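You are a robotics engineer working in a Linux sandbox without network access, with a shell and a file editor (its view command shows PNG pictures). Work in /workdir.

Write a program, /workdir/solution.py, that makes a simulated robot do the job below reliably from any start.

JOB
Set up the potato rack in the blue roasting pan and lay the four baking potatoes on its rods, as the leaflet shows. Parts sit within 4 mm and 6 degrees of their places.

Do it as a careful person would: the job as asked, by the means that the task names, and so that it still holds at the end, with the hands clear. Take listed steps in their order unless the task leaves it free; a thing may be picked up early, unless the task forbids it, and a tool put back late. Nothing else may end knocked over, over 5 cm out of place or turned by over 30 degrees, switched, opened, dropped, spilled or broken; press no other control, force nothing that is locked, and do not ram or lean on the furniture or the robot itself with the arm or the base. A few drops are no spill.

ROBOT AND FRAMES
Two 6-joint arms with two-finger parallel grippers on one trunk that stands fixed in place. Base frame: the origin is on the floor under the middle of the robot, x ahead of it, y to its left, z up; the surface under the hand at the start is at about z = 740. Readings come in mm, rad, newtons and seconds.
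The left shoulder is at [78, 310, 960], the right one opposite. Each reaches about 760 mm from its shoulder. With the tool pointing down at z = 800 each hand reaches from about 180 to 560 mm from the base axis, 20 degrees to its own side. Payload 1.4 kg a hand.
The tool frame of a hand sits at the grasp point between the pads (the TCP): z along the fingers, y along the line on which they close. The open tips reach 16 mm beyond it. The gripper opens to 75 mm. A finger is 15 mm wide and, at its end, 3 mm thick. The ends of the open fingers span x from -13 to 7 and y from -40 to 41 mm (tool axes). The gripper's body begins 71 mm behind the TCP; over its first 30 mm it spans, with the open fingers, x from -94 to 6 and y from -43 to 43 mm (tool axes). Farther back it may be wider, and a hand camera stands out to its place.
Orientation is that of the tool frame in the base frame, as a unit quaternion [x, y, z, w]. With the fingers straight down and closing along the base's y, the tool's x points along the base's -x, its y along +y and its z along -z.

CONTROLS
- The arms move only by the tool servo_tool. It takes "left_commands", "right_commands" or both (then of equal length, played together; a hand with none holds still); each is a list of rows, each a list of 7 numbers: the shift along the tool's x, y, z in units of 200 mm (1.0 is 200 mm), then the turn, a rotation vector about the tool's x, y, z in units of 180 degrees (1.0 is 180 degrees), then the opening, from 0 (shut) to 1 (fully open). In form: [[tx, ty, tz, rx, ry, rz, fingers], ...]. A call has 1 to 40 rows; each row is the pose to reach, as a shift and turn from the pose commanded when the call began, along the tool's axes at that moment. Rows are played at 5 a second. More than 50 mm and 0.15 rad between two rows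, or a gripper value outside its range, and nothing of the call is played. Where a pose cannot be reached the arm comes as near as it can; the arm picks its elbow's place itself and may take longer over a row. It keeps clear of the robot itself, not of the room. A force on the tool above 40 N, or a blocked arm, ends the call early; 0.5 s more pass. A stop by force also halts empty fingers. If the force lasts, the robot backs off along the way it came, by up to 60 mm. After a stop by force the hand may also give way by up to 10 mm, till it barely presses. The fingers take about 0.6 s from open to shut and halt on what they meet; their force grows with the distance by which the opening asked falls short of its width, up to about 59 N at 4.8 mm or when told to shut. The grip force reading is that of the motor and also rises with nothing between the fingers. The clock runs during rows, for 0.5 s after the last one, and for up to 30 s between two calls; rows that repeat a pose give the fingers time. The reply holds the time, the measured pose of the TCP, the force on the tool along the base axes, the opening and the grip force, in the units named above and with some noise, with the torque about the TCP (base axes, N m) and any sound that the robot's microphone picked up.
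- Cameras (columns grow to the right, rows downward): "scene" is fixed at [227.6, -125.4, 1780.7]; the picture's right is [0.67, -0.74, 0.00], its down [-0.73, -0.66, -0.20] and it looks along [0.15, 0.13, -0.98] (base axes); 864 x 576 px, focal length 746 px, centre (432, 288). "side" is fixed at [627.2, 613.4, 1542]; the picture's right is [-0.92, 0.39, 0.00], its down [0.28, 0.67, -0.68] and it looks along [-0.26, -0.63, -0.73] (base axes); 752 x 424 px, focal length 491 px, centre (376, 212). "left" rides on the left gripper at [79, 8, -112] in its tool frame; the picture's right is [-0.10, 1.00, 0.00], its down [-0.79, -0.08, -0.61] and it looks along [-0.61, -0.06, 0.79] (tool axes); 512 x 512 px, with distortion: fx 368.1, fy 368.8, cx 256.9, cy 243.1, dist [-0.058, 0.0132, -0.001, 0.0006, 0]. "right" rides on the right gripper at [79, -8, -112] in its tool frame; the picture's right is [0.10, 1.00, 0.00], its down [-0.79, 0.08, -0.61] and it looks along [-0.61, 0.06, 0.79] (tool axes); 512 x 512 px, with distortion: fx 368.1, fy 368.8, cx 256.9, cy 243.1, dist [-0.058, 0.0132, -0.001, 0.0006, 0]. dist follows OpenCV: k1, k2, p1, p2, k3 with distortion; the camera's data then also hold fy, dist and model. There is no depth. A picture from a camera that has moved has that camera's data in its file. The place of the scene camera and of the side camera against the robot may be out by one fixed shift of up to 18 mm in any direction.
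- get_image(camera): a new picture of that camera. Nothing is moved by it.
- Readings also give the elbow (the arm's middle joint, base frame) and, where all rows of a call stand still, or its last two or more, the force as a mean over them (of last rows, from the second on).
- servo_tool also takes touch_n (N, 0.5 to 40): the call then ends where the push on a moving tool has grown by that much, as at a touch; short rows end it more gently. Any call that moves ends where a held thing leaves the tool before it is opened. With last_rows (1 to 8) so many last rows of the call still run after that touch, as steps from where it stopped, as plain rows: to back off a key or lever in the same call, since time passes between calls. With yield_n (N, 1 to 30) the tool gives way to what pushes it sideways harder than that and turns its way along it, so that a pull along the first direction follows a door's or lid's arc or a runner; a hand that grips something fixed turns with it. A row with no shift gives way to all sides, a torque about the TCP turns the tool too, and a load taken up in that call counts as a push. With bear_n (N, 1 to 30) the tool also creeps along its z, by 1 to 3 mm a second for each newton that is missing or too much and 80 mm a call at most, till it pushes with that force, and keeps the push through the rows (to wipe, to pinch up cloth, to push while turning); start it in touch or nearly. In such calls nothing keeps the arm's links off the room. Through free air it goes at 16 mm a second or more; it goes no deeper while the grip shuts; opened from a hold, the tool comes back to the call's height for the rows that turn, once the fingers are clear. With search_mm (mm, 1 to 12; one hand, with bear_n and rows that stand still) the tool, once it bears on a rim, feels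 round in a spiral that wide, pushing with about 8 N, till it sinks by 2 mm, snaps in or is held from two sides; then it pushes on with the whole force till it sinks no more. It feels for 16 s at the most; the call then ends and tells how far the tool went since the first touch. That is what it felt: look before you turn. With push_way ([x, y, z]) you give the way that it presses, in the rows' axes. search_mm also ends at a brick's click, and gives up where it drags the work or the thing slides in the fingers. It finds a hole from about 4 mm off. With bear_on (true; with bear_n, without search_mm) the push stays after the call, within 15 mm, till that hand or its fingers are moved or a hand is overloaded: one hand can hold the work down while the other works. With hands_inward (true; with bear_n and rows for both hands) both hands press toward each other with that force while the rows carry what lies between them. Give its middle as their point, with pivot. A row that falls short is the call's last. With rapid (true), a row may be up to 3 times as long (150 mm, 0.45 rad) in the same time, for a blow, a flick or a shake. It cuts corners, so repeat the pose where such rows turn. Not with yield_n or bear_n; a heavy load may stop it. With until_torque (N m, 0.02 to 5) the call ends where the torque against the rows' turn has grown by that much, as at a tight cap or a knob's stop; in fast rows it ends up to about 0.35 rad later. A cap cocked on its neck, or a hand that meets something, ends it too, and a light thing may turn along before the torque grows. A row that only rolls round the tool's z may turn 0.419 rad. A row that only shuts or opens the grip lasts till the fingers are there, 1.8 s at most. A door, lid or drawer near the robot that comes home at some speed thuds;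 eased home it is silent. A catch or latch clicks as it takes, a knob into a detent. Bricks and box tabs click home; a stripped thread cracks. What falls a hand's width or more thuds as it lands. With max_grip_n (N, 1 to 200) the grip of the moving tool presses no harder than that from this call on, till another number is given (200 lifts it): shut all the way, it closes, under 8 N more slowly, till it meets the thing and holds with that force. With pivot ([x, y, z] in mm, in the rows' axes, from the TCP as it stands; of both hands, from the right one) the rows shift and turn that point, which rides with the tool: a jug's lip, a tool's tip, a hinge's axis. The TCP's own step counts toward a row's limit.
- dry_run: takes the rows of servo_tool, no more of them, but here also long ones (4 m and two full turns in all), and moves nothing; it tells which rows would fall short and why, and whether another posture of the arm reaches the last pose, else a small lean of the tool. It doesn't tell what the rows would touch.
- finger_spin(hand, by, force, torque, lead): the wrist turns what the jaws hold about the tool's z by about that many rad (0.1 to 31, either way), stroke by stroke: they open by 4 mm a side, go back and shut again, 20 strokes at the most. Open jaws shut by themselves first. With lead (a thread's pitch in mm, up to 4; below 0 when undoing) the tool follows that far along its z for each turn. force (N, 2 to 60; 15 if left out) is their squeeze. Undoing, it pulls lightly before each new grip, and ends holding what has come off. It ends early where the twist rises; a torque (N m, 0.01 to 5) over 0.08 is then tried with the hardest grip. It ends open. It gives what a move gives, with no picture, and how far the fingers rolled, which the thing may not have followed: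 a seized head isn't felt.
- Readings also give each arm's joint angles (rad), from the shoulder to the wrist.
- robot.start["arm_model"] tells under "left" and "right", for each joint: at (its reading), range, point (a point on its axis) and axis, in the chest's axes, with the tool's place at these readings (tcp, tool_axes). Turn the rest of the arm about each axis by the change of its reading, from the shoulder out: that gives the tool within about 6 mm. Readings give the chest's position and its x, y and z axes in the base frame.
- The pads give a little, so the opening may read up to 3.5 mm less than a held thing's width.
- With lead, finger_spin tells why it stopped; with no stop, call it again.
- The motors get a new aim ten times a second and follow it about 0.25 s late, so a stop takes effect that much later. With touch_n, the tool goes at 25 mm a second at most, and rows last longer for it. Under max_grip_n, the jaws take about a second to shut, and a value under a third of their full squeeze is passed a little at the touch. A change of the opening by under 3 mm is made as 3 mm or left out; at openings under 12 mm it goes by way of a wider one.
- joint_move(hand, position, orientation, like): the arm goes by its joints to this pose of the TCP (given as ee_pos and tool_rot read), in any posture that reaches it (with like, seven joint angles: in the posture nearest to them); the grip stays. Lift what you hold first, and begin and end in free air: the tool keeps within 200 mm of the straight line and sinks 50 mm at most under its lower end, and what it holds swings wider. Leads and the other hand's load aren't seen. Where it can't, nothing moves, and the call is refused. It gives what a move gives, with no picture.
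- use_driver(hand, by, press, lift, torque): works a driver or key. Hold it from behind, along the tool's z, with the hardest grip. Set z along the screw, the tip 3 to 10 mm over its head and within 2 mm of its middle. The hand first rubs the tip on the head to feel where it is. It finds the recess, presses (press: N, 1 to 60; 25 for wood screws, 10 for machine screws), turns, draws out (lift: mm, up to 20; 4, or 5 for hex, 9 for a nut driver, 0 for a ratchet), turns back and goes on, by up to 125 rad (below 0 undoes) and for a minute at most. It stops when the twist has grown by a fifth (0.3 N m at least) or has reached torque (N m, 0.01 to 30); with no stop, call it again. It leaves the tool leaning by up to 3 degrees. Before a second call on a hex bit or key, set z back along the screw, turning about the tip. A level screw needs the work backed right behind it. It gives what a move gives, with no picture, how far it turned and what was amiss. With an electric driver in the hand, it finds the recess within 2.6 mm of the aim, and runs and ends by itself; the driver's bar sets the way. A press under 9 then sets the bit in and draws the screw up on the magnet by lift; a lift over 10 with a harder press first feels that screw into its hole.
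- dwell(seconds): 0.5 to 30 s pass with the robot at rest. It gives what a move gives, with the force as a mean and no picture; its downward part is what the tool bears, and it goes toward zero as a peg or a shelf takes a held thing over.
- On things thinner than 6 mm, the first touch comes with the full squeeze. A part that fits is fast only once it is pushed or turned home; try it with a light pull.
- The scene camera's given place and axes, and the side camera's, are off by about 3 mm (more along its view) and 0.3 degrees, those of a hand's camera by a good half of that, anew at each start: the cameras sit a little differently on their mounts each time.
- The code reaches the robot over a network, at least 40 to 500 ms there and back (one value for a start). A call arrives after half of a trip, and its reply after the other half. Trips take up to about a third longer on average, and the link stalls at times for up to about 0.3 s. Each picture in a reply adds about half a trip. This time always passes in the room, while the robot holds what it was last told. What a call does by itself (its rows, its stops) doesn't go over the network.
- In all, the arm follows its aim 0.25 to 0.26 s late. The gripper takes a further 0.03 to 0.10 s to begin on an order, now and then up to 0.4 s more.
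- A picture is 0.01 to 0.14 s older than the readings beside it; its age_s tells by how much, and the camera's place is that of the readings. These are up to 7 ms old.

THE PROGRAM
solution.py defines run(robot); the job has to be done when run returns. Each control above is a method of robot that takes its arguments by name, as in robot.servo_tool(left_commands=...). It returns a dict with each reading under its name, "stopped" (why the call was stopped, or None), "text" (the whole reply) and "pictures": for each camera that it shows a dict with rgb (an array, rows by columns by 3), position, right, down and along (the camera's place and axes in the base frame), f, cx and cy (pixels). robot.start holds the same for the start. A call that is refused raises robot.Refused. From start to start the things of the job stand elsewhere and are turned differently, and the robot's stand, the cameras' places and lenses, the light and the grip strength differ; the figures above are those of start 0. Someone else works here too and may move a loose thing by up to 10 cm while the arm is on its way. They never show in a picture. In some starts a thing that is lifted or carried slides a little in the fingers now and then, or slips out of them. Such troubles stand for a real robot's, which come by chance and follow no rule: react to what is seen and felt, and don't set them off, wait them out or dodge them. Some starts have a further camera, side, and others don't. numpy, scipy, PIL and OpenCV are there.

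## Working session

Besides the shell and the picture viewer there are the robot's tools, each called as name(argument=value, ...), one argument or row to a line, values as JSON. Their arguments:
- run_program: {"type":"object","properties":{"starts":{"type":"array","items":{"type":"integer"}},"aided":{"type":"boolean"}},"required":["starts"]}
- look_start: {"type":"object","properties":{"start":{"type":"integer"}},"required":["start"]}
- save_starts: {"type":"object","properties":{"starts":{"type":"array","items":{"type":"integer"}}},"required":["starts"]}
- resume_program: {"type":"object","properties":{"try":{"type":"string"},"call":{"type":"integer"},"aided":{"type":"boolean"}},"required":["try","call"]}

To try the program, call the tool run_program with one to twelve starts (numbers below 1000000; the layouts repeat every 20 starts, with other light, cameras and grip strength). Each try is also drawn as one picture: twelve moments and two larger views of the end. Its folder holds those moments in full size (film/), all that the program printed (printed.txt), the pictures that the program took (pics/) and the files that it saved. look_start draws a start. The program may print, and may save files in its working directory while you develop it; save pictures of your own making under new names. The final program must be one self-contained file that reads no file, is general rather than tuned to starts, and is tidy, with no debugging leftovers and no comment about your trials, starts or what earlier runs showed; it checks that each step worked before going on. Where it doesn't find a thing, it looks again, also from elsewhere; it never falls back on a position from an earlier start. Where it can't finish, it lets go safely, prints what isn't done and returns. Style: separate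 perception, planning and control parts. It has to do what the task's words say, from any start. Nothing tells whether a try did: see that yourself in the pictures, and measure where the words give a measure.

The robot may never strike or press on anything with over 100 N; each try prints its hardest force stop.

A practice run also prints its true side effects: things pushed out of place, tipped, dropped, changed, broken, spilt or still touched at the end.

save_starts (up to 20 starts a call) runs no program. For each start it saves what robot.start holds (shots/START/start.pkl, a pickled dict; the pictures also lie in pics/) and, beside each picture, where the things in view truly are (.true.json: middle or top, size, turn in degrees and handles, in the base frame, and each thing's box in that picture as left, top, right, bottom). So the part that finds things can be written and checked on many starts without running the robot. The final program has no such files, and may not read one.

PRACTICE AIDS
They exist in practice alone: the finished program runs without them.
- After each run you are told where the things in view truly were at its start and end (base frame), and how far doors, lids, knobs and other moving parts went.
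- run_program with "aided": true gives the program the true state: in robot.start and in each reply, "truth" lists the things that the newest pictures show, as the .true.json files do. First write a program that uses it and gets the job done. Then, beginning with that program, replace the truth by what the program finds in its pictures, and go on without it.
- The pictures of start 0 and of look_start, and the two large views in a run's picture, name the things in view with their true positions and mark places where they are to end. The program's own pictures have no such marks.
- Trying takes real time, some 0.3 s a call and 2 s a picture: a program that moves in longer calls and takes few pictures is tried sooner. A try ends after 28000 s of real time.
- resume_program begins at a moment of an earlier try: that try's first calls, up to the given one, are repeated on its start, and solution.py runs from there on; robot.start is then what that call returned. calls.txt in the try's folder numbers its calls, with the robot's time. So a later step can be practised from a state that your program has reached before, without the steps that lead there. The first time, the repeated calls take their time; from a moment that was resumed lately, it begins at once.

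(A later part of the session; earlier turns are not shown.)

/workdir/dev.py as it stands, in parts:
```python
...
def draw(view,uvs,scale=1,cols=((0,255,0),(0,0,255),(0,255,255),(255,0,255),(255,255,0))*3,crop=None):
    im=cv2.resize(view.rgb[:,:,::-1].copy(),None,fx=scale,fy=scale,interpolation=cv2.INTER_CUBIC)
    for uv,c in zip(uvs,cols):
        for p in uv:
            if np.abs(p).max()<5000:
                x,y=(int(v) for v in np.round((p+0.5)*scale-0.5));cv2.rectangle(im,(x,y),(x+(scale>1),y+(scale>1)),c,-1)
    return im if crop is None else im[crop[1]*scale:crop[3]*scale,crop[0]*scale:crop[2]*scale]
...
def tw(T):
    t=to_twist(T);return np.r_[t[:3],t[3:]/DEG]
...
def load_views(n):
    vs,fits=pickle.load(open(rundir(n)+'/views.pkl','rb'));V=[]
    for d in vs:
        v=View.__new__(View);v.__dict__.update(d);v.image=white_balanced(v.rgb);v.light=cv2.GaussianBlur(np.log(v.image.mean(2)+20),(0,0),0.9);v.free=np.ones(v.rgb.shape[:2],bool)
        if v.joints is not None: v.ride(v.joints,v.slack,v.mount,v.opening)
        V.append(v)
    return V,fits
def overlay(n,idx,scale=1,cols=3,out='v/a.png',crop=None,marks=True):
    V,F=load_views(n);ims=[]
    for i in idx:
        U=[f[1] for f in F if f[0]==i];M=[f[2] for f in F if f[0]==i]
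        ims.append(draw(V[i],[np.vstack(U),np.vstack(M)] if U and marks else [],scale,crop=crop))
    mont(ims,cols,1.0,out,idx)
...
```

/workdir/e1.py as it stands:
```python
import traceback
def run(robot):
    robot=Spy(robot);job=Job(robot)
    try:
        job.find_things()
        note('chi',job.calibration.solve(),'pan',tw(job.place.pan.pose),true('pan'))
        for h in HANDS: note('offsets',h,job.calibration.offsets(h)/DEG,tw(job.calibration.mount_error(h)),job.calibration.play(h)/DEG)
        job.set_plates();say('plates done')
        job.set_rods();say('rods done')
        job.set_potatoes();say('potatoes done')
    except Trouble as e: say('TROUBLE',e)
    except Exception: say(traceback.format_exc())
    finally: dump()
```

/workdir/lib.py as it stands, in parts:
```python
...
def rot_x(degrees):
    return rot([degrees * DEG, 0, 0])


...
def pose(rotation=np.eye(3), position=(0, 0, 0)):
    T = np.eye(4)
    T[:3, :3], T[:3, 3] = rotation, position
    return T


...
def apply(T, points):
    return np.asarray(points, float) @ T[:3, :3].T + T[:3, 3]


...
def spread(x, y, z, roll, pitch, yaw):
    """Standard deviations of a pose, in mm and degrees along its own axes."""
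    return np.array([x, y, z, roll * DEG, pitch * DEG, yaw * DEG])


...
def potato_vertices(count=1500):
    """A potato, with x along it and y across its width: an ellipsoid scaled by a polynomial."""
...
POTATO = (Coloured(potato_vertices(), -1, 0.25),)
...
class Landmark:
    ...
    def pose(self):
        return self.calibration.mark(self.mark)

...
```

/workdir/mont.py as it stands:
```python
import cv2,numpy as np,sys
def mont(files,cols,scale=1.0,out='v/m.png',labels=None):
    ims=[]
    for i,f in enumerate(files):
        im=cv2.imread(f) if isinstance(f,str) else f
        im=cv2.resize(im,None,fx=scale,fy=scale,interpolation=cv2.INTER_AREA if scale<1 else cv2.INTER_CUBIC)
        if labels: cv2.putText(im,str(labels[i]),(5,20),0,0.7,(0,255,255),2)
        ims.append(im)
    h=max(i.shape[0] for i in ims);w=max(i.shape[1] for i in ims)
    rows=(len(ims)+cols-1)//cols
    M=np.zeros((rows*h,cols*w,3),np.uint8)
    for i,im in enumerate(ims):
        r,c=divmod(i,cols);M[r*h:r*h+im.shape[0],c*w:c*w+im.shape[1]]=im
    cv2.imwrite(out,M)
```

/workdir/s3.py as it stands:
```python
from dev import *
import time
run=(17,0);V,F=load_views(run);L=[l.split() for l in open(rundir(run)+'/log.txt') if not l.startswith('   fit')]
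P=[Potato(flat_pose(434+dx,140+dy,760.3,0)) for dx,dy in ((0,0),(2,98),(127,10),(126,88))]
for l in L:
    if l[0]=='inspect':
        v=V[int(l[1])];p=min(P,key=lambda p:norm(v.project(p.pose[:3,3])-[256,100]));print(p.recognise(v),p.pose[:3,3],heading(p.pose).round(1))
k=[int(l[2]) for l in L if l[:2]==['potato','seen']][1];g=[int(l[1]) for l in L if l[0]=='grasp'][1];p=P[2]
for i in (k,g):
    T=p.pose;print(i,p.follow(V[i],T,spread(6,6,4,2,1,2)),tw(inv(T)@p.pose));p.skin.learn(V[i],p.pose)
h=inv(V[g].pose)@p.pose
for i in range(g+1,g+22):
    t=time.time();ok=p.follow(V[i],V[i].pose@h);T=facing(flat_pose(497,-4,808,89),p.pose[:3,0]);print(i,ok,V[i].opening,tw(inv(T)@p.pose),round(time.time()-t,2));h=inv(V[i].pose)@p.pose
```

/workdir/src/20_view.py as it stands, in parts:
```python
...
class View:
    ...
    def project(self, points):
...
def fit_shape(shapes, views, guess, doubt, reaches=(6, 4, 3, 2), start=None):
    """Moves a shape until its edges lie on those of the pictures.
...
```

```bash
cd /workdir && cat src/50_arm.py; cat dev.py; cat build.sh; sed -i 's/p=P\[1\]/p=P[2]/' s3.py; python3 s3.py
```

```text
# ======================================================================================
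# CONTROL
# ======================================================================================

class Trouble(Exception):
    """A step didn't go as planned."""


class Dropped(Trouble):
    """What the hand held has left it."""


class Arm:
    """Drives one arm by its joints, allowing for their friction and play."""

    LAG = np.array([0.22, 0.95, 0.45, 0.42, 0.35, 0.35]) * DEG
    GIVE = np.array([0, 0.65, 2.1, 4.4, 4.4, 0]) * DEG / 1000
    SCATTER = np.array([0.08, 0.2, 0.25, 0.22, 0.14, 0.14]) * DEG

    def __init__(self, robot, hand, calibration, room):
        self.robot, self.hand, self.calibration = robot, hand, calibration
        self.chain, self.plan = calibration.chains[hand], Planner(hand, calibration, room)
        self.other = self.held = None
        self.balls, self.weight = np.zeros((0, 4)), 0.0
        self.slack, self.droop, self.push = np.zeros(6), np.zeros(6), np.zeros(6)
        self.reply = robot.start
        self.readings = self._read(robot.start)
        self.aim = self.readings.copy()
        self.grip = 1.0
        self.mounts = [inv(self.chain.forward(self.readings)) @ View(hand, robot.start["pictures"][hand]).given]

    # ---- what the arm knows of itself

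    @property
    def angles(self):
        return self.calibration.angles(self.hand, self.readings, self.slack)

    @property
    def tool(self):
        return self.chain.forward(self.angles)

    @property
    def opening(self):
        return self.reply[self.hand + "_gripper_width"]

    @property
    def mount(self):
        first = self.mounts[0]
        return first @ from_twist(np.median([to_twist(inv(first) @ m) for m in self.mounts], axis=0))

    def _read(self, reply):
        """The joint readings, made finer by the reading of the tool's place."""
        q = np.array(reply[self.hand + "_joint angles"])[Chain.JOINTS]
        place = self.chain.forward(q)[:3, 3]
        J = self.chain.jacobian(q, shift(*place))[:3]
        miss = np.array(reply[self.hand + "_ee_pos"]) - place
        return q + J.T @ np.linalg.solve(J @ J.T + 250 ** 2 * np.eye(3), miss)

    def _moved_to(self, readings):
        play = np.maximum(self.calibration.play(self.hand), 0.03 * DEG)
        self.slack = np.clip(self.slack + (readings - self.readings) / play, -1, 1)
        self.readings = readings

    def look(self):
        view = View(self.hand, self.robot.get_image(camera=self.hand)["pictures"][self.hand])
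        if len(self.mounts) < 25:
            self.mounts.append(inv(self.chain.forward(self.readings)) @ view.given)
        readings = self.chain.inverse(view.given @ inv(self.mount), self.readings)
        if readings is not None:
            self._moved_to(readings)
        view.ride(self.readings, self.slack, self.mount, self.opening)
        view.pose = self.calibration.camera(view)
        return view

    def hold(self, held, load=None):
        """Notes the pose of a part in the tool's frame, and its balls and weight when it is first taken."""
        self.held = held
        self.balls, self.weight = load or (self.balls, self.weight)
        self.plan.load = moved_balls(held, self.balls)

    def let_go(self, opening):
        self.held, self.weight, self.plan.load = None, 0.0, np.zeros((0, 4))
        self.fingers(opening)

    def sag(self):
        """By how much the aims have to lead the joints for the weight of the arm and its load."""
        return self.droop + self.weight * self.GIVE * self.chain.jacobian(self.readings, shift(*self.tool[:3, 3]))[2]

    # ---- moves

    def _play(self, aims, **options):
        """Sends joint aims as rows, in as many calls as that takes."""
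        for k in range(0, len(aims), 40):
            origin, part = inv(self.chain.forward(self.aim)), aims[k:k + 40]
            twists = [to_twist(origin @ self.chain.forward(aim)) for aim in part]
            rows = [[*(t[:3] / 200).tolist(), *(t[3:] / np.pi).tolist(), float(self.grip)] for t in twists]
            self.reply = self.robot.servo_tool(**{self.hand + "_commands": rows}, **options)
            self.aim = part[-1]
            if self.reply["stopped"] or "as far as the arm can" in self.reply["text"]:
                self._moved_to(self._read(self.reply))
                self.aim = self.readings.copy()
                raise Trouble("the move ended early: %s" % (self.reply["stopped"] or self.reply["text"]))

    def follow(self, path, learn=True):
        """Goes through a list of true joint angles, each aim leading its joint by the joint's lag."""
        offsets, play = self.calibration.offsets(self.hand), self.calibration.play(self.hand)
        at, way, turned_at, aims, sag = self.angles, np.zeros(6), self.readings, [], self.sag()
        for q in path:
            moves = np.abs(q - at) > 0.04 * DEG
            turned_at = np.where(moves & (np.sign(q - at) * way < 0), at - offsets + play * way, turned_at)
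            way, at = np.where(moves, np.sign(q - at), way), np.where(moves, q, at)
            wanted = np.where(way != 0, at - offsets + play * way, self.readings)
            aims.append(wanted + sag + self.LAG * way + self.push * (self.push * way > 0))
        self._play(self._within_limits(aims) + [aims[-1]])
        self._moved_to(turned_at)
        self._moved_to(self._read(self.reply))
        if learn:
            went = (self.readings - turned_at) * way > 0.08 * DEG
            gain = np.interp(self.readings[2], [45 * DEG, 65 * DEG], [0.1, 0.35])
            self.droop += gain * went * (self.aim - self.readings - sag - self.LAG * way)
            self.push = (~went) * way * (np.abs(self.push) * (self.push * way > 0) + 0.12 * DEG)

    def _within_limits(self, aims):
        """The same aims, with more in between wherever two lie too far apart for one row."""
        rows = [self.aim]
        for aim in aims:
            way = to_twist(inv(self.chain.forward(rows[-1])) @ self.chain.forward(aim))
            count = int(max(norm(way[:3]) / 45, norm(way[3:]) / 0.135)) + 1
            rows += [rows[-1] + (aim - rows[-1]) * k / count for k in range(1, count + 1)]
        return rows[1:]

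    def travel(self, T, step=36.0):
        """Goes to a pose by a way that is clear of everything."""
        self.plan.other_arm = self.other.plan.balls(self.other.angles)
        waypoints = self.plan.route(self.angles, T)
        if waypoints is None:
            raise Trouble("no free way for the %s arm" % self.hand)
        path = [q for a, b in zip([self.angles] + waypoints, waypoints) for q in self.plan.between(a, b, step)]
        before = path[-2] if len(path) > 1 else self.angles
        self.follow(path[:-1] + [before + (path[-1] - before) * t for t in (0.6, 0.9, 1.0)])

    def line(self, T, step=12.0, learn=True):
        path = self.plan.straight(self.angles, T, step)
        if path is None:
            raise Trouble("the %s arm can't reach there" % self.hand)
        self.follow(path, learn)

    def rise(self, height):
        """Goes straight up or, where the arm is stretched too far for that, up by the shoulder's turn."""
        path = self.plan.straight(self.angles, lifted(self.tool, height), 12)
        self.follow(path or self.plan.between(self.angles, self.plan.raised(self.angles, self.tool, height), 12))

    def above(self, point, goal, height):
        """The tool's pose from which the shoulder's turn will sink a frame on the tool onto its goal."""
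        q = self.plan.angles(goal @ inv(point), 0.02, self.angles)
        if q is None:
            raise Trouble("the %s arm can't reach there" % self.hand)
        return self.chain.forward(self.plan.raised(q, goal, height))

    def miss(self, point, goal, tolerance, hover=None):
        """How far a frame on the tool is from its goal, in tolerances, and how each joint changes that.

        A frame that is to hover above the goal is judged where the shoulder's turn will sink it to.
        """
        frame = self.tool @ point
        error, J = to_twist(inv(frame) @ goal), self.chain.jacobian(self.angles, frame)
        if hover is not None:
            up = goal[:3, 2] @ frame[:3, :3]
            height, climb = -up @ error[:3], up @ J[:3]
            error, J = error + J[:, 1] * height / climb[1], J - np.outer(J[:, 1], climb) / climb[1]
            error[2], J[2] = hover - height, climb
        return error / tolerance, J / tolerance[:, None]

    def settle(self, point, goal, tolerance, hover=None, tries=6):
        """Nudges the joints that do most good until a frame on the tool is near enough its goal."""
        for _ in range(tries):
            error, J = self.miss(point, goal, tolerance, hover)
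            if np.abs(error).max() < 1:
                return True
            best = (np.inf, None)
            for used in itertools.product((0, 1), repeat=6):
                A = J * used
                change = np.linalg.solve(A.T @ A + np.eye(6) / (3 * DEG) ** 2, A.T @ error)
                cost = norm(error - A @ change) ** 2 + norm(A * self.SCATTER) ** 2 + norm(change / (3 * DEG)) ** 2
                if any(used) and cost < best[0]:
                    best = (cost, change)
            self.follow([self.angles + best[1]])
        return np.abs(self.miss(point, goal, tolerance, hover)[0]).max() < 1

    def sink(self, point, depth, press=0.0):
        """Lowers a frame on the tool by the shoulder alone, so that no other joint can jump.

        The shoulder's aim goes on by `press` mm. Returns how far the frame has come down.
        """
        frame, count = self.tool @ point, 3 + int((depth + press) / 4)
        depths = np.linspace(1 / count, 1, count) * (depth + press)
        self.follow([self.plan.raised(self.angles, frame, -depth) for depth in depths], learn=False)
        return frame[2, 3] - (self.tool @ point)[2, 3]

    def fingers(self, opening, force=None):
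        """Opens or shuts the fingers where the hand is."""
        self.grip, self.plan.opening = opening / 75, opening
        self._play([self.readings + self.sag()] * (7 if force and force < 100 else 2), **({"max_grip_n": force} if force else {}))
        self._moved_to(self._read(self.reply))


from lib import *
import pickle
from mont import mont
np.set_printoptions(precision=2,suppress=True,linewidth=170)
def draw(view,uvs,scale=1,cols=((0,255,0),(0,0,255),(0,255,255),(255,0,255),(255,255,0))*3,crop=None):
    im=cv2.resize(view.rgb[:,:,::-1].copy(),None,fx=scale,fy=scale,interpolation=cv2.INTER_CUBIC)
    for uv,c in zip(uvs,cols):
        for p in uv:
            if np.abs(p).max()<5000:
                x,y=(int(v) for v in np.round((p+0.5)*scale-0.5));cv2.rectangle(im,(x,y),(x+(scale>1),y+(scale>1)),c,-1)
    return im if crop is None else im[crop[1]*scale:crop[3]*scale,crop[0]*scale:crop[2]*scale]
def old_views(run,start):
    st=pickle.load(open(f'shots/{start}/start.pkl','rb'));ch={h:Chain(st,h) for h in HANDS};V=[];prev={}
    for t,c,r,last,cmd in pickle.load(open(f'runs/{run}/log.pkl','rb')):
        v=View(r['pictures'][c]);v.name=c;v.tag=t
        if c in HANDS:
            v.joints=read_joints(ch[c],last,c);v.mount=inv(ch[c].forward(v.joints))@v.given;v.opening=last[c+'_gripper_width']
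        V.append(v)
    return ch,V
def old_views(run,start):
    st=pickle.load(open(f'shots/{start}/start.pkl','rb'));ch={h:Chain(st,h) for h in HANDS};V=[];prev={}
    for t,c,r,last,cmd in pickle.load(open(f'runs/{run}/log.pkl','rb')):
        v=View(c,r['pictures'][c]);v.tag=t
        if c in HANDS:
            q=read_joints(ch[c],last,c);v.opening=last[c+'_gripper_width'];pq=prev.get(c,q);prev[c]=q;v.ride(q,np.clip((q-pq)/(0.3*DEG),-1,1),inv(ch[c].forward(q))@v.given,v.opening)
        V.append(v)
    return ch,V
def tw(T):
    t=to_twist(T);return np.r_[t[:3],t[3:]/DEG]
def show(v,shapes,T,scale=2,crop=None,reach=3):
    U=[];M=[]
    for sh in shapes:
        p,uv,n=sh.outline(v,T)
        if len(p): o,ok=sh.match(v,uv,n,reach);U.append(uv);M.append((uv+n*o[:,None])[ok])
    return draw(v,[np.vstack(U),np.vstack(M)] if U else [],scale,crop=crop)
import json
def truth(i,name): return [x for x in json.load(open(f'shots/{i}/pics/000_scene.true.json'))['things'] if x['name']==name]
import glob
def rundir(n): return glob.glob(f'runs/{n:03d}_*' if isinstance(n,int) else f'runs/{n[0]:03d}_start{n[1]}')[0]
def load_views(n):
    vs,fits=pickle.load(open(rundir(n)+'/views.pkl','rb'));V=[]
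    for d in vs:
        v=View.__new__(View);v.__dict__.update(d);v.image=white_balanced(v.rgb);v.light=cv2.GaussianBlur(np.log(v.image.mean(2)+20),(0,0),0.9);v.free=np.ones(v.rgb.shape[:2],bool)
        if v.joints is not None: v.ride(v.joints,v.slack,v.mount,v.opening)
        V.append(v)
    return V,fits
def overlay(n,idx,scale=1,cols=3,out='v/a.png',crop=None,marks=True):
    V,F=load_views(n);ims=[]
    for i in idx:
        U=[f[1] for f in F if f[0]==i];M=[f[2] for f in F if f[0]==i]
        ims.append(draw(V[i],[np.vstack(U),np.vstack(M)] if U and marks else [],scale,crop=crop))
    mont(ims,cols,1.0,out,idx)
def follows(n,a=0,b=None):
    M,F=pickle.load(open(rundir(n)+'/moves.pkl','rb'))
    for k,f in list(enumerate(F))[a:b]:
        print(k,f['hand'][0],f['n'],'want',(f['goal']-f['a0'])/DEG,'miss',(f['a1']-f['goal'])/DEG,'aim-r',(f['aim']-f['r1'])/DEG,'droop',f['droop']/DEG)
#!/bin/bash
cd /workdir; cat src/*.py > lib.py; cat lib.py $1 > solution.py; python3 -c "import ast;ast.parse(open('solution.py').read())"
True [568.21 228.   756.09] 5.2
True [567.47 149.84 756.48] -179.9
True [442.93 238.27 756.98] 173.4
True [440.07 139.71 758.21] -7.5
62 True [ 0.45 -0.5  -0.27 -0.42  0.49  0.11]
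63 True [ 1.17  0.37 -0.15 -0.13  0.31  0.26]
64 False 52.4 [-155.05   66.16  -51.97   10.45   -9.07  -88.08] 0.25
65 False 52.4 [-155.05   66.16  -51.97   10.45   -9.07  -88.08] 0.39
66 False 52.4 [-155.05   66.16  -51.97   10.45   -9.07  -88.08] 0.01
67 False 52.4 [-155.05   66.16  -51.97   10.45   -9.07  -88.08] 0.01
68 False 52.4 [-155.05   66.16  -51.97   10.45   -9.07  -88.08] 0.01
69 False 68.3 [-155.05   66.16  -51.97   10.45   -9.07  -88.08] 0.01
70 False 68.3 [-155.05   66.16  -51.97   10.45   -9.07  -88.08] 0.01
71 False 52.9 [-155.05   66.16  -51.97   10.45   -9.07  -88.08] 0.01
72 False 52.9 [-155.05   66.16  -51.97   10.45   -9.07  -88.08] 0.01
73 False 68.0 [-155.05   66.16  -51.97   10.45   -9.07  -88.08] 0.01
74 False 68.0 [-155.05   66.16  -51.97   10.45   -9.07  -88.08] 0.01
75 False 52.1 [-155.05   66.16  -51.97   10.45   -9.07  -88.08] 0.01
76 False 52.1 [-155.05   66.16  -51.97   10.45   -9.07  -88.08] 0.01
77 False 52.1 [-155.05   66.16  -51.97   10.45   -9.07  -88.08] 0.01
78 False 68.3 [-155.05   66.16  -51.97   10.45   -9.07  -88.08] 0.01
79 False 68.3 [-155.05   66.16  -51.97   10.45   -9.07  -88.08] 0.01
80 False 50.4 [-155.05   66.16  -51.97   10.45   -9.07  -88.08] 0.01
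81 False 50.4 [-155.05   66.16  -51.97   10.45   -9.07  -88.08] 0.01
82 False 50.4 [-155.05   66.16  -51.97   10.45   -9.07  -88.08] 0.01
83 False 68.3 [-155.05   66.16  -51.97   10.45   -9.07  -88.08] 0.01
84 False 68.3 [-155.05   66.16  -51.97   10.45   -9.07  -88.08] 0.01
```

```bash
cd /workdir && python3 - <<'E'
from dev import *
V,F=load_views((17,0))
for i in range(60,70): print(i,V[i].name,V[i].opening,V[i].pose[:3,3])
overlay((17,0),[62,63,64,65,66,67],1,3,'v/a.png')
E
grep -v "^   fit" runs/017_start0/log.txt | sed -n '/rods done/,$p' | head -40
```

```text
60 right 68.0 [ 584.12 -145.94  841.64]
61 right 0.0 [ 352.04  -96.9  1002.93]
62 left 68.0 [426.58 212.71 871.32]
63 left 68.0 [440.25 216.41 818.24]
64 left 52.4 [441.02 216.45 869.04]
65 left 52.4 [525.93 117.24 912.42]
66 left 52.4 [519.47 121.49 875.56]
67 left 52.4 [518.74 120.92 874.48]
68 left 52.4 [518.3  121.12 865.39]
69 left 68.3 [517.82 121.24 861.78]
rods done
inspect 45 93 0.94 [-2.4   1.07 -1.32 13.03 -0.32 -3.79]
inspect 46 85 0.87 [  -6.14   -0.4    -1.04    0.26  -20.46 -177.58]
inspect 47 77 0.95 [  -5.91   -1.86    0.25   -0.91  -20.13 -173.99]
inspect 48 94 0.95 [-4.76 -1.64  0.45 12.73  0.64 -6.34]
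MOVE right 3 (38, 52) [ 0. -0.  0.  0.  0. -0.] [ -4.31   1.15   5.4  -11.56 -37.86   3.98] 2.1
potato seen 49 73 0.71 [-2.69  4.25  5.57  0.01 -0.1   0.39]
grasp 50 [ 0.48  0.7   1.12 -0.19 -0.75  0.12] [-0.1  -1.01 -1.73 -0.14  1.63 -0.67]
potato in hand 51 [ 0.22 -0.23  0.37 -0.41 -1.12 -0.06]
potato in hand 52 [-0.4   0.11 -0.13 -0.05  0.36  0.15]
pan seen False
potato in hand 53 [-0.21  0.2  -0.67  0.12  1.04  0.26]
  sank 9.1 6.1 0.0
  sank 3.0 0.1 2.0
  sank 2.9 0.4 5.0
potato in hand 54 [ 0.11  0.16 -0.18 -0.17  1.73  0.29]
sunk [ 1.08 -3.3   2.14 -0.95  2.66  0.5 ] ('TRUE', [42.1, 51.7, 69.0], 0, 2)
settled [  0.45  -1.1    0.33 -11.13   2.37  -1.25] ('TRUE', [40.1, 51.7, 67.0], 0, 11)
EXP first 1 1 [  0.45  -1.1    0.33 -11.13   2.37  -1.25] ('TRUE', [40.1, 51.7, 67.0], 0, 11)
potato in hand 57 [-0.4   0.73 -0.17 -1.17 -0.11  1.47]
potato in hand 58 [ 0.22 -0.13  0.24  0.01 -0.4  -0.16]
  sank 12.5 9.6 0.0
  sank 3.0 1.9 2.0
  sank 1.1 0.1 4.0
potato in hand 59 [-0.02  0.85  0.3  -0.33  2.85  1.21]
sunk [ 2.27  0.25  1.93 -0.56  1.53  1.16] ('TRUE', [42.1, 52.7, 69.0], 0, 4)
settled [ 1.65  0.89  0.43 -8.49  1.56 -1.88] ('TRUE', [40.1, 52.7, 67.0], -1, 11)
EXP -3 [  1.65  -0.19   0.72 -11.49   1.52  -1.92] ('TRUE', [40.1, 52.7, 67.0], -1, 11)
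laid 61 (38, 52) 25 0.81 [  2.83   2.23   2.4   -1.37 -11.53  -2.69] ('TRUE', [2.1, 0.7, -1.0], -1, 11)
MOVE left 0 (-38, 52) [-0. -0.  0.  6.  0.  0.] [ -3.71   0.31   5.93  -2.92 -31.99   0.84] 2.2
potato seen 62 96 0.89 [-1.38  0.42  0.84  0.01 -0.25  0.74]
grasp 63 [-0.18 -0.57  1.19 -0.21 -0.11  0.  ] [-1.73 -0.8  -0.01 -0.05 -0.01 -0.35]
potato in hand 64 [-0.01  0.06  0.05  0.48  0.02  0.3 ]
potato in hand 65 [ 0.01 -0.64 -0.22 -0.66  0.28 -0.67]
pan seen False
potato in hand 66 [-0.26  0.46 -0.08  0.4   0.31  0.59]
potato in hand 67 [ 0.02  0.06  0.32  0.16 -0.44  0.13]
  sank 11.2 8.5 0.0
  sank 2.8 0.4 2.0
  sank 2.3 0.3 5.0
```

View /workdir/v/a.png

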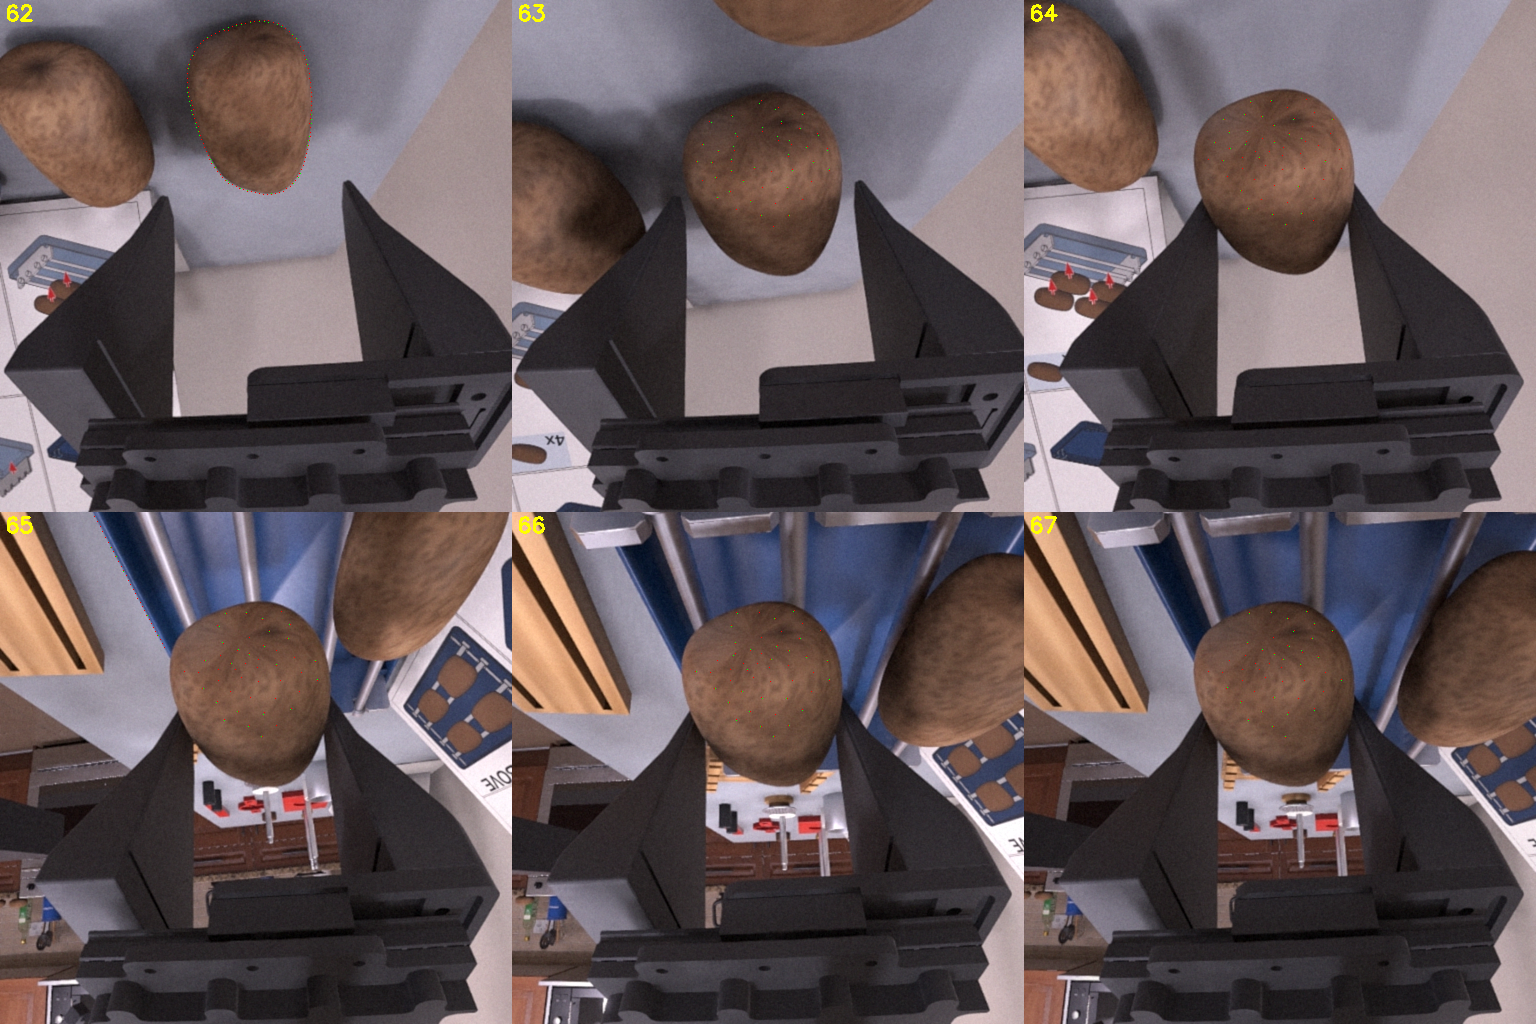

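```bash
cd /workdir && cat > s4.py <<'E'
exec(open('s3.py').read().split("h=inv")[0])
h=inv(V[g].pose)@p.pose
view=V[g+1];T=view.pose@h;doubt=spread(3,3,3,6,3,3)
print(len(p.skin.patches))
rough=fit_shape(POTATO,[view],T,np.minimum(doubt,spread(20,20,20,1,2,20)),(30,20,12,8,5));print(rough.count,rough.share,tw(inv(T)@rough.pose))
for roll in (0,10,-10):
    s=fit_shape([p.skin],[view],rough.pose@pose(rot_x(roll)),spread(1,1,1,6,3,3),(12,6));print(' start',s.count,s.share,tw(inv(T)@s.pose))
    f=fit_shape([p.skin,*POTATO],[view],T,doubt,(5,3,2),s.pose);print(' fit',f.count,f.share,tw(inv(T)@f.pose))
    c=fit_shape([p.skin],[view],f.pose,doubt/100,(2,));print(' chk',c.count,c.share)
mont([draw(v,[v.project(apply(P_,potato_vertices(300)))],1) for v,P_ in ((V[g],p.pose),(view,T))],2,1.0,'v/a.png',[0,1])
E
python3 s4.py
```

```text
True [568.21 228.   756.09] 5.2
True [567.47 149.84 756.48] -179.9
True [442.93 238.27 756.98] 173.4
True [440.07 139.71 758.21] -7.5
62 True [ 0.45 -0.5  -0.27 -0.42  0.49  0.11]
63 True [ 1.17  0.37 -0.15 -0.13  0.31  0.26]
122
8 0.17777777777777778 [-0.97  2.88  6.03  0.04  1.17 -1.22]
 start 0 0.0 [-0.97  2.88  6.03  0.04  1.17 -1.22]
 fit 7 0.06666666666666667 [-1.14  2.9   5.93  1.24  1.75 -0.65]
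 chk 0 0.0
 start 0 0.0 [-0.97  2.88  6.03 10.04  1.06 -1.32]
 fit 7 0.06796116504854369 [-0.81  3.2   5.59  1.44  1.9  -1.05]
 chk 0 0.0
 start 0 0.0 [-0.97  2.88  6.03 -9.95  1.27 -1.12]
 fit 7 0.0660377358490566 [-1.03  2.88  5.69  2.02  2.09 -0.99]
 chk 0 0.0
```

View /workdir/v/a.png

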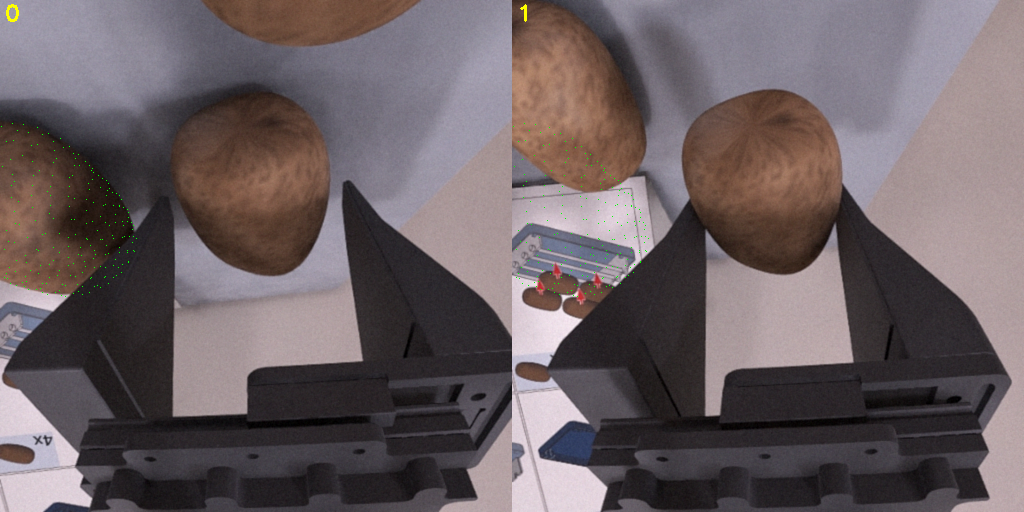

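```bash
cd /workdir && sed -i 's/p=P\[2\]/p=P[3]/' s3.py; python3 s3.py
```

```text
True [568.21 228.   756.09] 5.2
True [567.47 149.84 756.48] -179.9
True [442.93 238.27 756.98] 173.4
True [440.07 139.71 758.21] -7.5
62 True [-0.32  0.27  0.26  0.15 -0.19  0.14]
63 True [-1.54 -0.55  0.07 -0.24  0.07  0.07]
64 True 52.4 [232.28 -64.73  -1.1   10.08  -9.85 -83.34] 0.1
65 True 52.4 [ 5.68 20.06 46.93 11.13 -3.05 -1.49] 0.1
66 True 52.4 [ 0.34 11.91  7.88  7.81 -1.76 -0.44] 0.1
67 True 52.4 [ 1.28  9.26  7.81  7.23 -2.23 -1.05] 0.1
68 True 52.4 [ 0.94  8.36 -1.63  6.7  -1.59 -0.91] 0.09
69 True 68.3 [ 3.19  8.01 -2.38  6.05  4.29 -4.03] 0.09
70 True 68.3 [ 3.42  8.03 -2.31  5.92  4.57 -3.95] 0.09
71 True 52.9 [-0.62 11.35 11.1   0.44 -0.28 -2.59] 0.09
72 True 52.9 [-1.31  9.26 -1.05 -0.2  -0.06 -2.61] 0.09
73 True 68.0 [-0.07  7.78 -2.42  4.08  3.63 -2.91] 0.1
74 True 68.0 [-0.02  7.49 -2.2   4.23  3.63 -2.95] 0.1
75 True 52.1 [-0.8  11.12  9.89  1.58  1.14 -2.26] 0.08
76 True 52.1 [-0.91  9.84  8.6   1.4   0.95 -2.59] 0.08
77 True 52.1 [-0.56  9.73 -1.3   0.78  1.22 -2.08] 0.09
78 True 68.3 [ 1.08  8.53 -2.15  5.58  3.38 -3.1 ] 0.1
79 True 68.3 [ 1.58  8.15 -2.23  5.16  3.39 -3.41] 0.1
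80 True 50.4 [-0.2   9.93 13.36  4.73  6.8  -2.13] 0.09
81 True 50.4 [-2.11 10.7  10.    5.95  5.51 -3.68] 0.09
82 True 50.4 [-1.73  8.31 -2.67  5.58  3.65 -3.28] 0.09
83 True 68.3 [-1.78  8.89 -2.41  6.01  3.54 -3.17] 0.1
84 True 68.3 [-2.36  8.38 -2.23  5.66  3.56 -3.21] 0.1
```

```bash
cd /workdir && cat dbg.py e1.py > extra.py; ./build.sh extra.py
```

```text
(no output)
```

run_program(
  starts=[0,7,8,10],
  aided=true,
)

```text
start 0: the program ran to its end; ended at 344 s after 228 calls; force stops 0; side effects: roast potato1 is still touched; picture: runs/018_start0/film.png
truly, at the start (base frame, mm): roasting pan middle [535.0, -57.0, 754.0], turned -91.0 degrees; notched plate middle [350.0, -19.0, 772.0], turned -103.0 degrees; notched plate middle [396.0, -30.0, 772.0], turned -103.0 degrees; rack rod middle [490.0, -260.0, 762.0], turned -16.0 degrees; rack rod middle [481.0, -291.0, 762.0], turned -16.0 degrees; rack rod middle [472.0, -323.0, 762.0], turned -16.0 degrees; rack rod middle [464.0, -355.0, 762.0], turned -16.0 degrees; baking potato middle [434.0, 140.0, 760.0], turned -6.0 degrees; baking potato middle [436.0, 238.0, 760.0], turned 175.0 degrees; baking potato middle [561.0, 150.0, 760.0], turned -178.0 degrees; baking potato middle [560.0, 228.0, 760.0], turned 7.0 degrees; plate holder middle [373.0, -25.0, 749.0], turned -103.0 degrees; rod rest middle [477.0, -308.0, 751.0], turned -106.0 degrees; ricing disc middle [480.0, -500.0, 761.0], turned -90.0 degrees; spacer sleeve middle [380.0, -530.0, 761.0], turned -90.0 degrees; disc rest middle [480.0, -500.0, 750.0], turned -90.0 degrees
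truly, at the end (base frame, mm): roasting pan middle [535.0, -57.0, 754.0], turned -91.0 degrees; notched plate middle [536.0, 53.0, 770.0], turned -1.0 degrees; notched plate middle [532.0, -167.0, 770.0], turned 179.0 degrees; rack rod middle [513.0, -57.0, 788.0], turned 89.0 degrees; rack rod middle [479.0, -57.0, 788.0], turned 89.0 degrees; rack rod middle [590.0, -58.0, 788.0], turned 89.0 degrees; rack rod middle [556.0, -57.0, 788.0], turned 89.0 degrees; baking potato middle [575.0, -8.0, 808.0], turned 88.0 degrees; baking potato middle [571.0, -112.0, 813.0], turned 90.0 degrees; baking potato middle [561.0, 150.0, 760.0], turned -178.0 degrees; baking potato middle [560.0, 228.0, 760.0], turned 7.0 degrees; rack leaflet middle [736.0, -50.0, 873.0], turned -90.0 degrees; plate holder middle [372.0, -25.0, 749.0], turned -103.0 degrees; rod rest middle [477.0, -308.0, 751.0], turned -106.0 degrees; spacer sleeve middle [380.0, -530.0, 761.0], turned -90.0 degrees; spacer sleeve middle [380.0, -600.0, 761.0], turned -90.0 degrees
plates done
rods done
TROUBLE the potato isn't where the fingers took it

start 7: the program ran to its end; ended at 624 s after 457 calls; force stops 0; side effects: none; picture: runs/018_start7/film.png
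truly, at the start (base frame, mm): roasting pan middle [574.0, -107.0, 754.0], turned -94.0 degrees; notched plate middle [384.0, -150.0, 772.0], turned -85.0 degrees; notched plate middle [432.0, -146.0, 772.0], turned -85.0 degrees; rack rod middle [517.0, -319.0, 762.0], turned -3.0 degrees; rack rod middle [516.0, -352.0, 762.0], turned -3.0 degrees; rack rod middle [514.0, -384.0, 762.0], turned -3.0 degrees; rack rod middle [512.0, -417.0, 762.0], turned -3.0 degrees; baking potato middle [484.0, 90.0, 760.0], turned -6.0 degrees; baking potato middle [486.0, 188.0, 760.0], turned 175.0 degrees; baking potato middle [611.0, 100.0, 760.0], turned -178.0 degrees; baking potato middle [610.0, 178.0, 760.0], turned 7.0 degrees; plate holder middle [408.0, -148.0, 749.0], turned -85.0 degrees; rod rest middle [515.0, -369.0, 751.0], turned -93.0 degrees; spacer sleeve middle [430.0, -580.0, 761.0], turned -90.0 degrees; ricing disc middle [530.0, -550.0, 761.0], turned -90.0 degrees; disc rest middle [530.0, -550.0, 750.0], turned -90.0 degrees
truly, at the end (base frame, mm): roasting pan middle [574.0, -107.0, 754.0], turned -94.0 degrees; notched plate middle [581.0, 2.0, 770.0], turned -4.0 degrees; notched plate middle [567.0, -217.0, 770.0], turned 176.0 degrees; rack rod middle [554.0, -107.0, 788.0], turned 86.0 degrees; rack rod middle [518.0, -105.0, 788.0], turned 86.0 degrees; rack rod middle [629.0, -112.0, 788.0], turned 86.0 degrees; rack rod middle [594.0, -109.0, 788.0], turned 86.0 degrees; baking potato middle [617.0, -63.0, 808.0], turned 86.0 degrees; baking potato middle [609.0, -161.0, 808.0], turned 85.0 degrees; baking potato middle [534.0, -157.0, 808.0], turned 88.0 degrees; baking potato middle [541.0, -57.0, 809.0], turned -92.0 degrees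; plate holder middle [407.0, -147.0, 749.0], turned -85.0 degrees; rack leaflet middle [786.0, -100.0, 873.0], turned -90.0 degrees; spacer sleeve middle [430.0, -580.0, 761.0], turned -90.0 degrees; rod rest middle [515.0, -369.0, 751.0], turned -93.0 degrees; spacer sleeve middle [430.0, -650.0, 761.0], turned -90.0 degrees
plates done
rods done
TROUBLE the potato hasn't stayed on the rods

start 8: the program ran to its end; ended at 537 s after 393 calls; force stops 0; side effects: none; picture: runs/018_start8/film.png
truly, at the start (base frame, mm): roasting pan middle [575.0, 46.0, 754.0], turned -90.0 degrees; notched plate middle [399.0, 46.0, 772.0], turned -98.0 degrees; notched plate middle [446.0, 40.0, 772.0], turned -98.0 degrees; rack rod middle [489.0, -138.0, 762.0], turned 11.0 degrees; rack rod middle [495.0, -170.0, 762.0], turned 11.0 degrees; rack rod middle [502.0, -203.0, 762.0], turned 11.0 degrees; rack rod middle [508.0, -235.0, 762.0], turned 11.0 degrees; baking potato middle [484.0, 240.0, 760.0], turned -6.0 degrees; baking potato middle [486.0, 338.0, 760.0], turned 175.0 degrees; baking potato middle [611.0, 250.0, 760.0], turned -178.0 degrees; baking potato middle [610.0, 328.0, 760.0], turned 7.0 degrees; spacer sleeve middle [430.0, -430.0, 761.0], turned -90.0 degrees; spacer sleeve middle [430.0, -500.0, 761.0], turned -90.0 degrees; ricing disc middle [530.0, -400.0, 761.0], turned -90.0 degrees; press plunger middle [530.0, -500.0, 797.0], turned -90.0 degrees; disc rest middle [530.0, -400.0, 750.0], turned -90.0 degrees
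truly, at the end (base frame, mm): roasting pan middle [575.0, 46.0, 754.0], turned -90.0 degrees; notched plate middle [573.0, 156.0, 770.0], turned 0.0 degrees; notched plate middle [574.0, -64.0, 770.0], turned -180.0 degrees; rack rod middle [553.0, 45.0, 788.0], turned 90.0 degrees; rack rod middle [518.0, 46.0, 788.0], turned 90.0 degrees; rack rod middle [629.0, 45.0, 788.0], turned 90.0 degrees; rack rod middle [594.0, 47.0, 788.0], turned 90.0 degrees; baking potato middle [538.0, -6.0, 808.0], turned -89.0 degrees; baking potato middle [613.0, 99.0, 808.0], turned 92.0 degrees; baking potato middle [613.0, -5.0, 808.0], turned 91.0 degrees; baking potato middle [534.0, 98.0, 808.0], turned -88.0 degrees; spacer sleeve middle [430.0, -430.0, 761.0], turned -90.0 degrees; spacer sleeve middle [430.0, -500.0, 761.0], turned -90.0 degrees; ricing disc middle [530.0, -400.0, 761.0], turned -90.0 degrees; press plunger middle [530.0, -500.0, 797.0], turned -90.0 degrees; disc rest middle [530.0, -400.0, 750.0], turned -90.0 degrees
plates done
rods done
potatoes done

start 10: the program ran to its end; ended at 178 s after 103 calls; force stops 0; side effects: roast rod1 is still touched; picture: runs/018_start10/film.png
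truly, at the start (base frame, mm): roasting pan middle [585.0, -100.0, 754.0], turned -90.0 degrees; notched plate middle [394.0, -168.0, 772.0], turned -102.0 degrees; notched plate middle [441.0, -179.0, 772.0], turned -102.0 degrees; rack rod middle [510.0, -318.0, 762.0], turned 10.0 degrees; rack rod middle [515.0, -351.0, 762.0], turned 10.0 degrees; rack rod middle [521.0, -383.0, 762.0], turned 10.0 degrees; rack rod middle [527.0, -416.0, 762.0], turned 10.0 degrees; baking potato middle [484.0, 90.0, 760.0], turned -6.0 degrees; baking potato middle [486.0, 188.0, 760.0], turned 175.0 degrees; baking potato middle [611.0, 100.0, 760.0], turned -178.0 degrees; baking potato middle [610.0, 178.0, 760.0], turned 7.0 degrees; spacer sleeve middle [430.0, -580.0, 761.0], turned -90.0 degrees; spacer sleeve middle [430.0, -650.0, 761.0], turned -90.0 degrees; ricing disc middle [530.0, -550.0, 761.0], turned -90.0 degrees; press plunger middle [530.0, -650.0, 797.0], turned -90.0 degrees; disc rest middle [530.0, -550.0, 750.0], turned -90.0 degrees
truly, at the end (base frame, mm): roasting pan middle [585.0, -100.0, 754.0], turned -90.0 degrees; notched plate middle [584.0, 10.0, 770.0], turned 0.0 degrees; notched plate middle [585.0, -211.0, 770.0], turned 180.0 degrees; rack rod middle [563.0, -99.0, 788.0], turned 90.0 degrees; rack rod middle [532.0, -99.0, 806.0], turned 90.0 degrees; rack rod middle [521.0, -384.0, 762.0], turned 10.0 degrees; rack rod middle [527.0, -416.0, 762.0], turned 10.0 degrees; baking potato middle [484.0, 90.0, 760.0], turned -6.0 degrees; baking potato middle [486.0, 188.0, 760.0], turned 175.0 degrees; baking potato middle [611.0, 100.0, 760.0], turned -178.0 degrees; baking potato middle [610.0, 178.0, 760.0], turned 7.0 degrees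; plate holder middle [416.0, -172.0, 749.0], turned -102.0 degrees; rod rest middle [518.0, -368.0, 751.0], turned -80.0 degrees; rack leaflet middle [784.0, -81.0, 873.0], turned -90.0 degrees; ricing disc middle [530.0, -550.0, 761.0], turned -90.0 degrees; disc rest middle [530.0, -550.0, 750.0], turned -90.0 degrees
plates done
TROUBLE the plate isn't where it was
```

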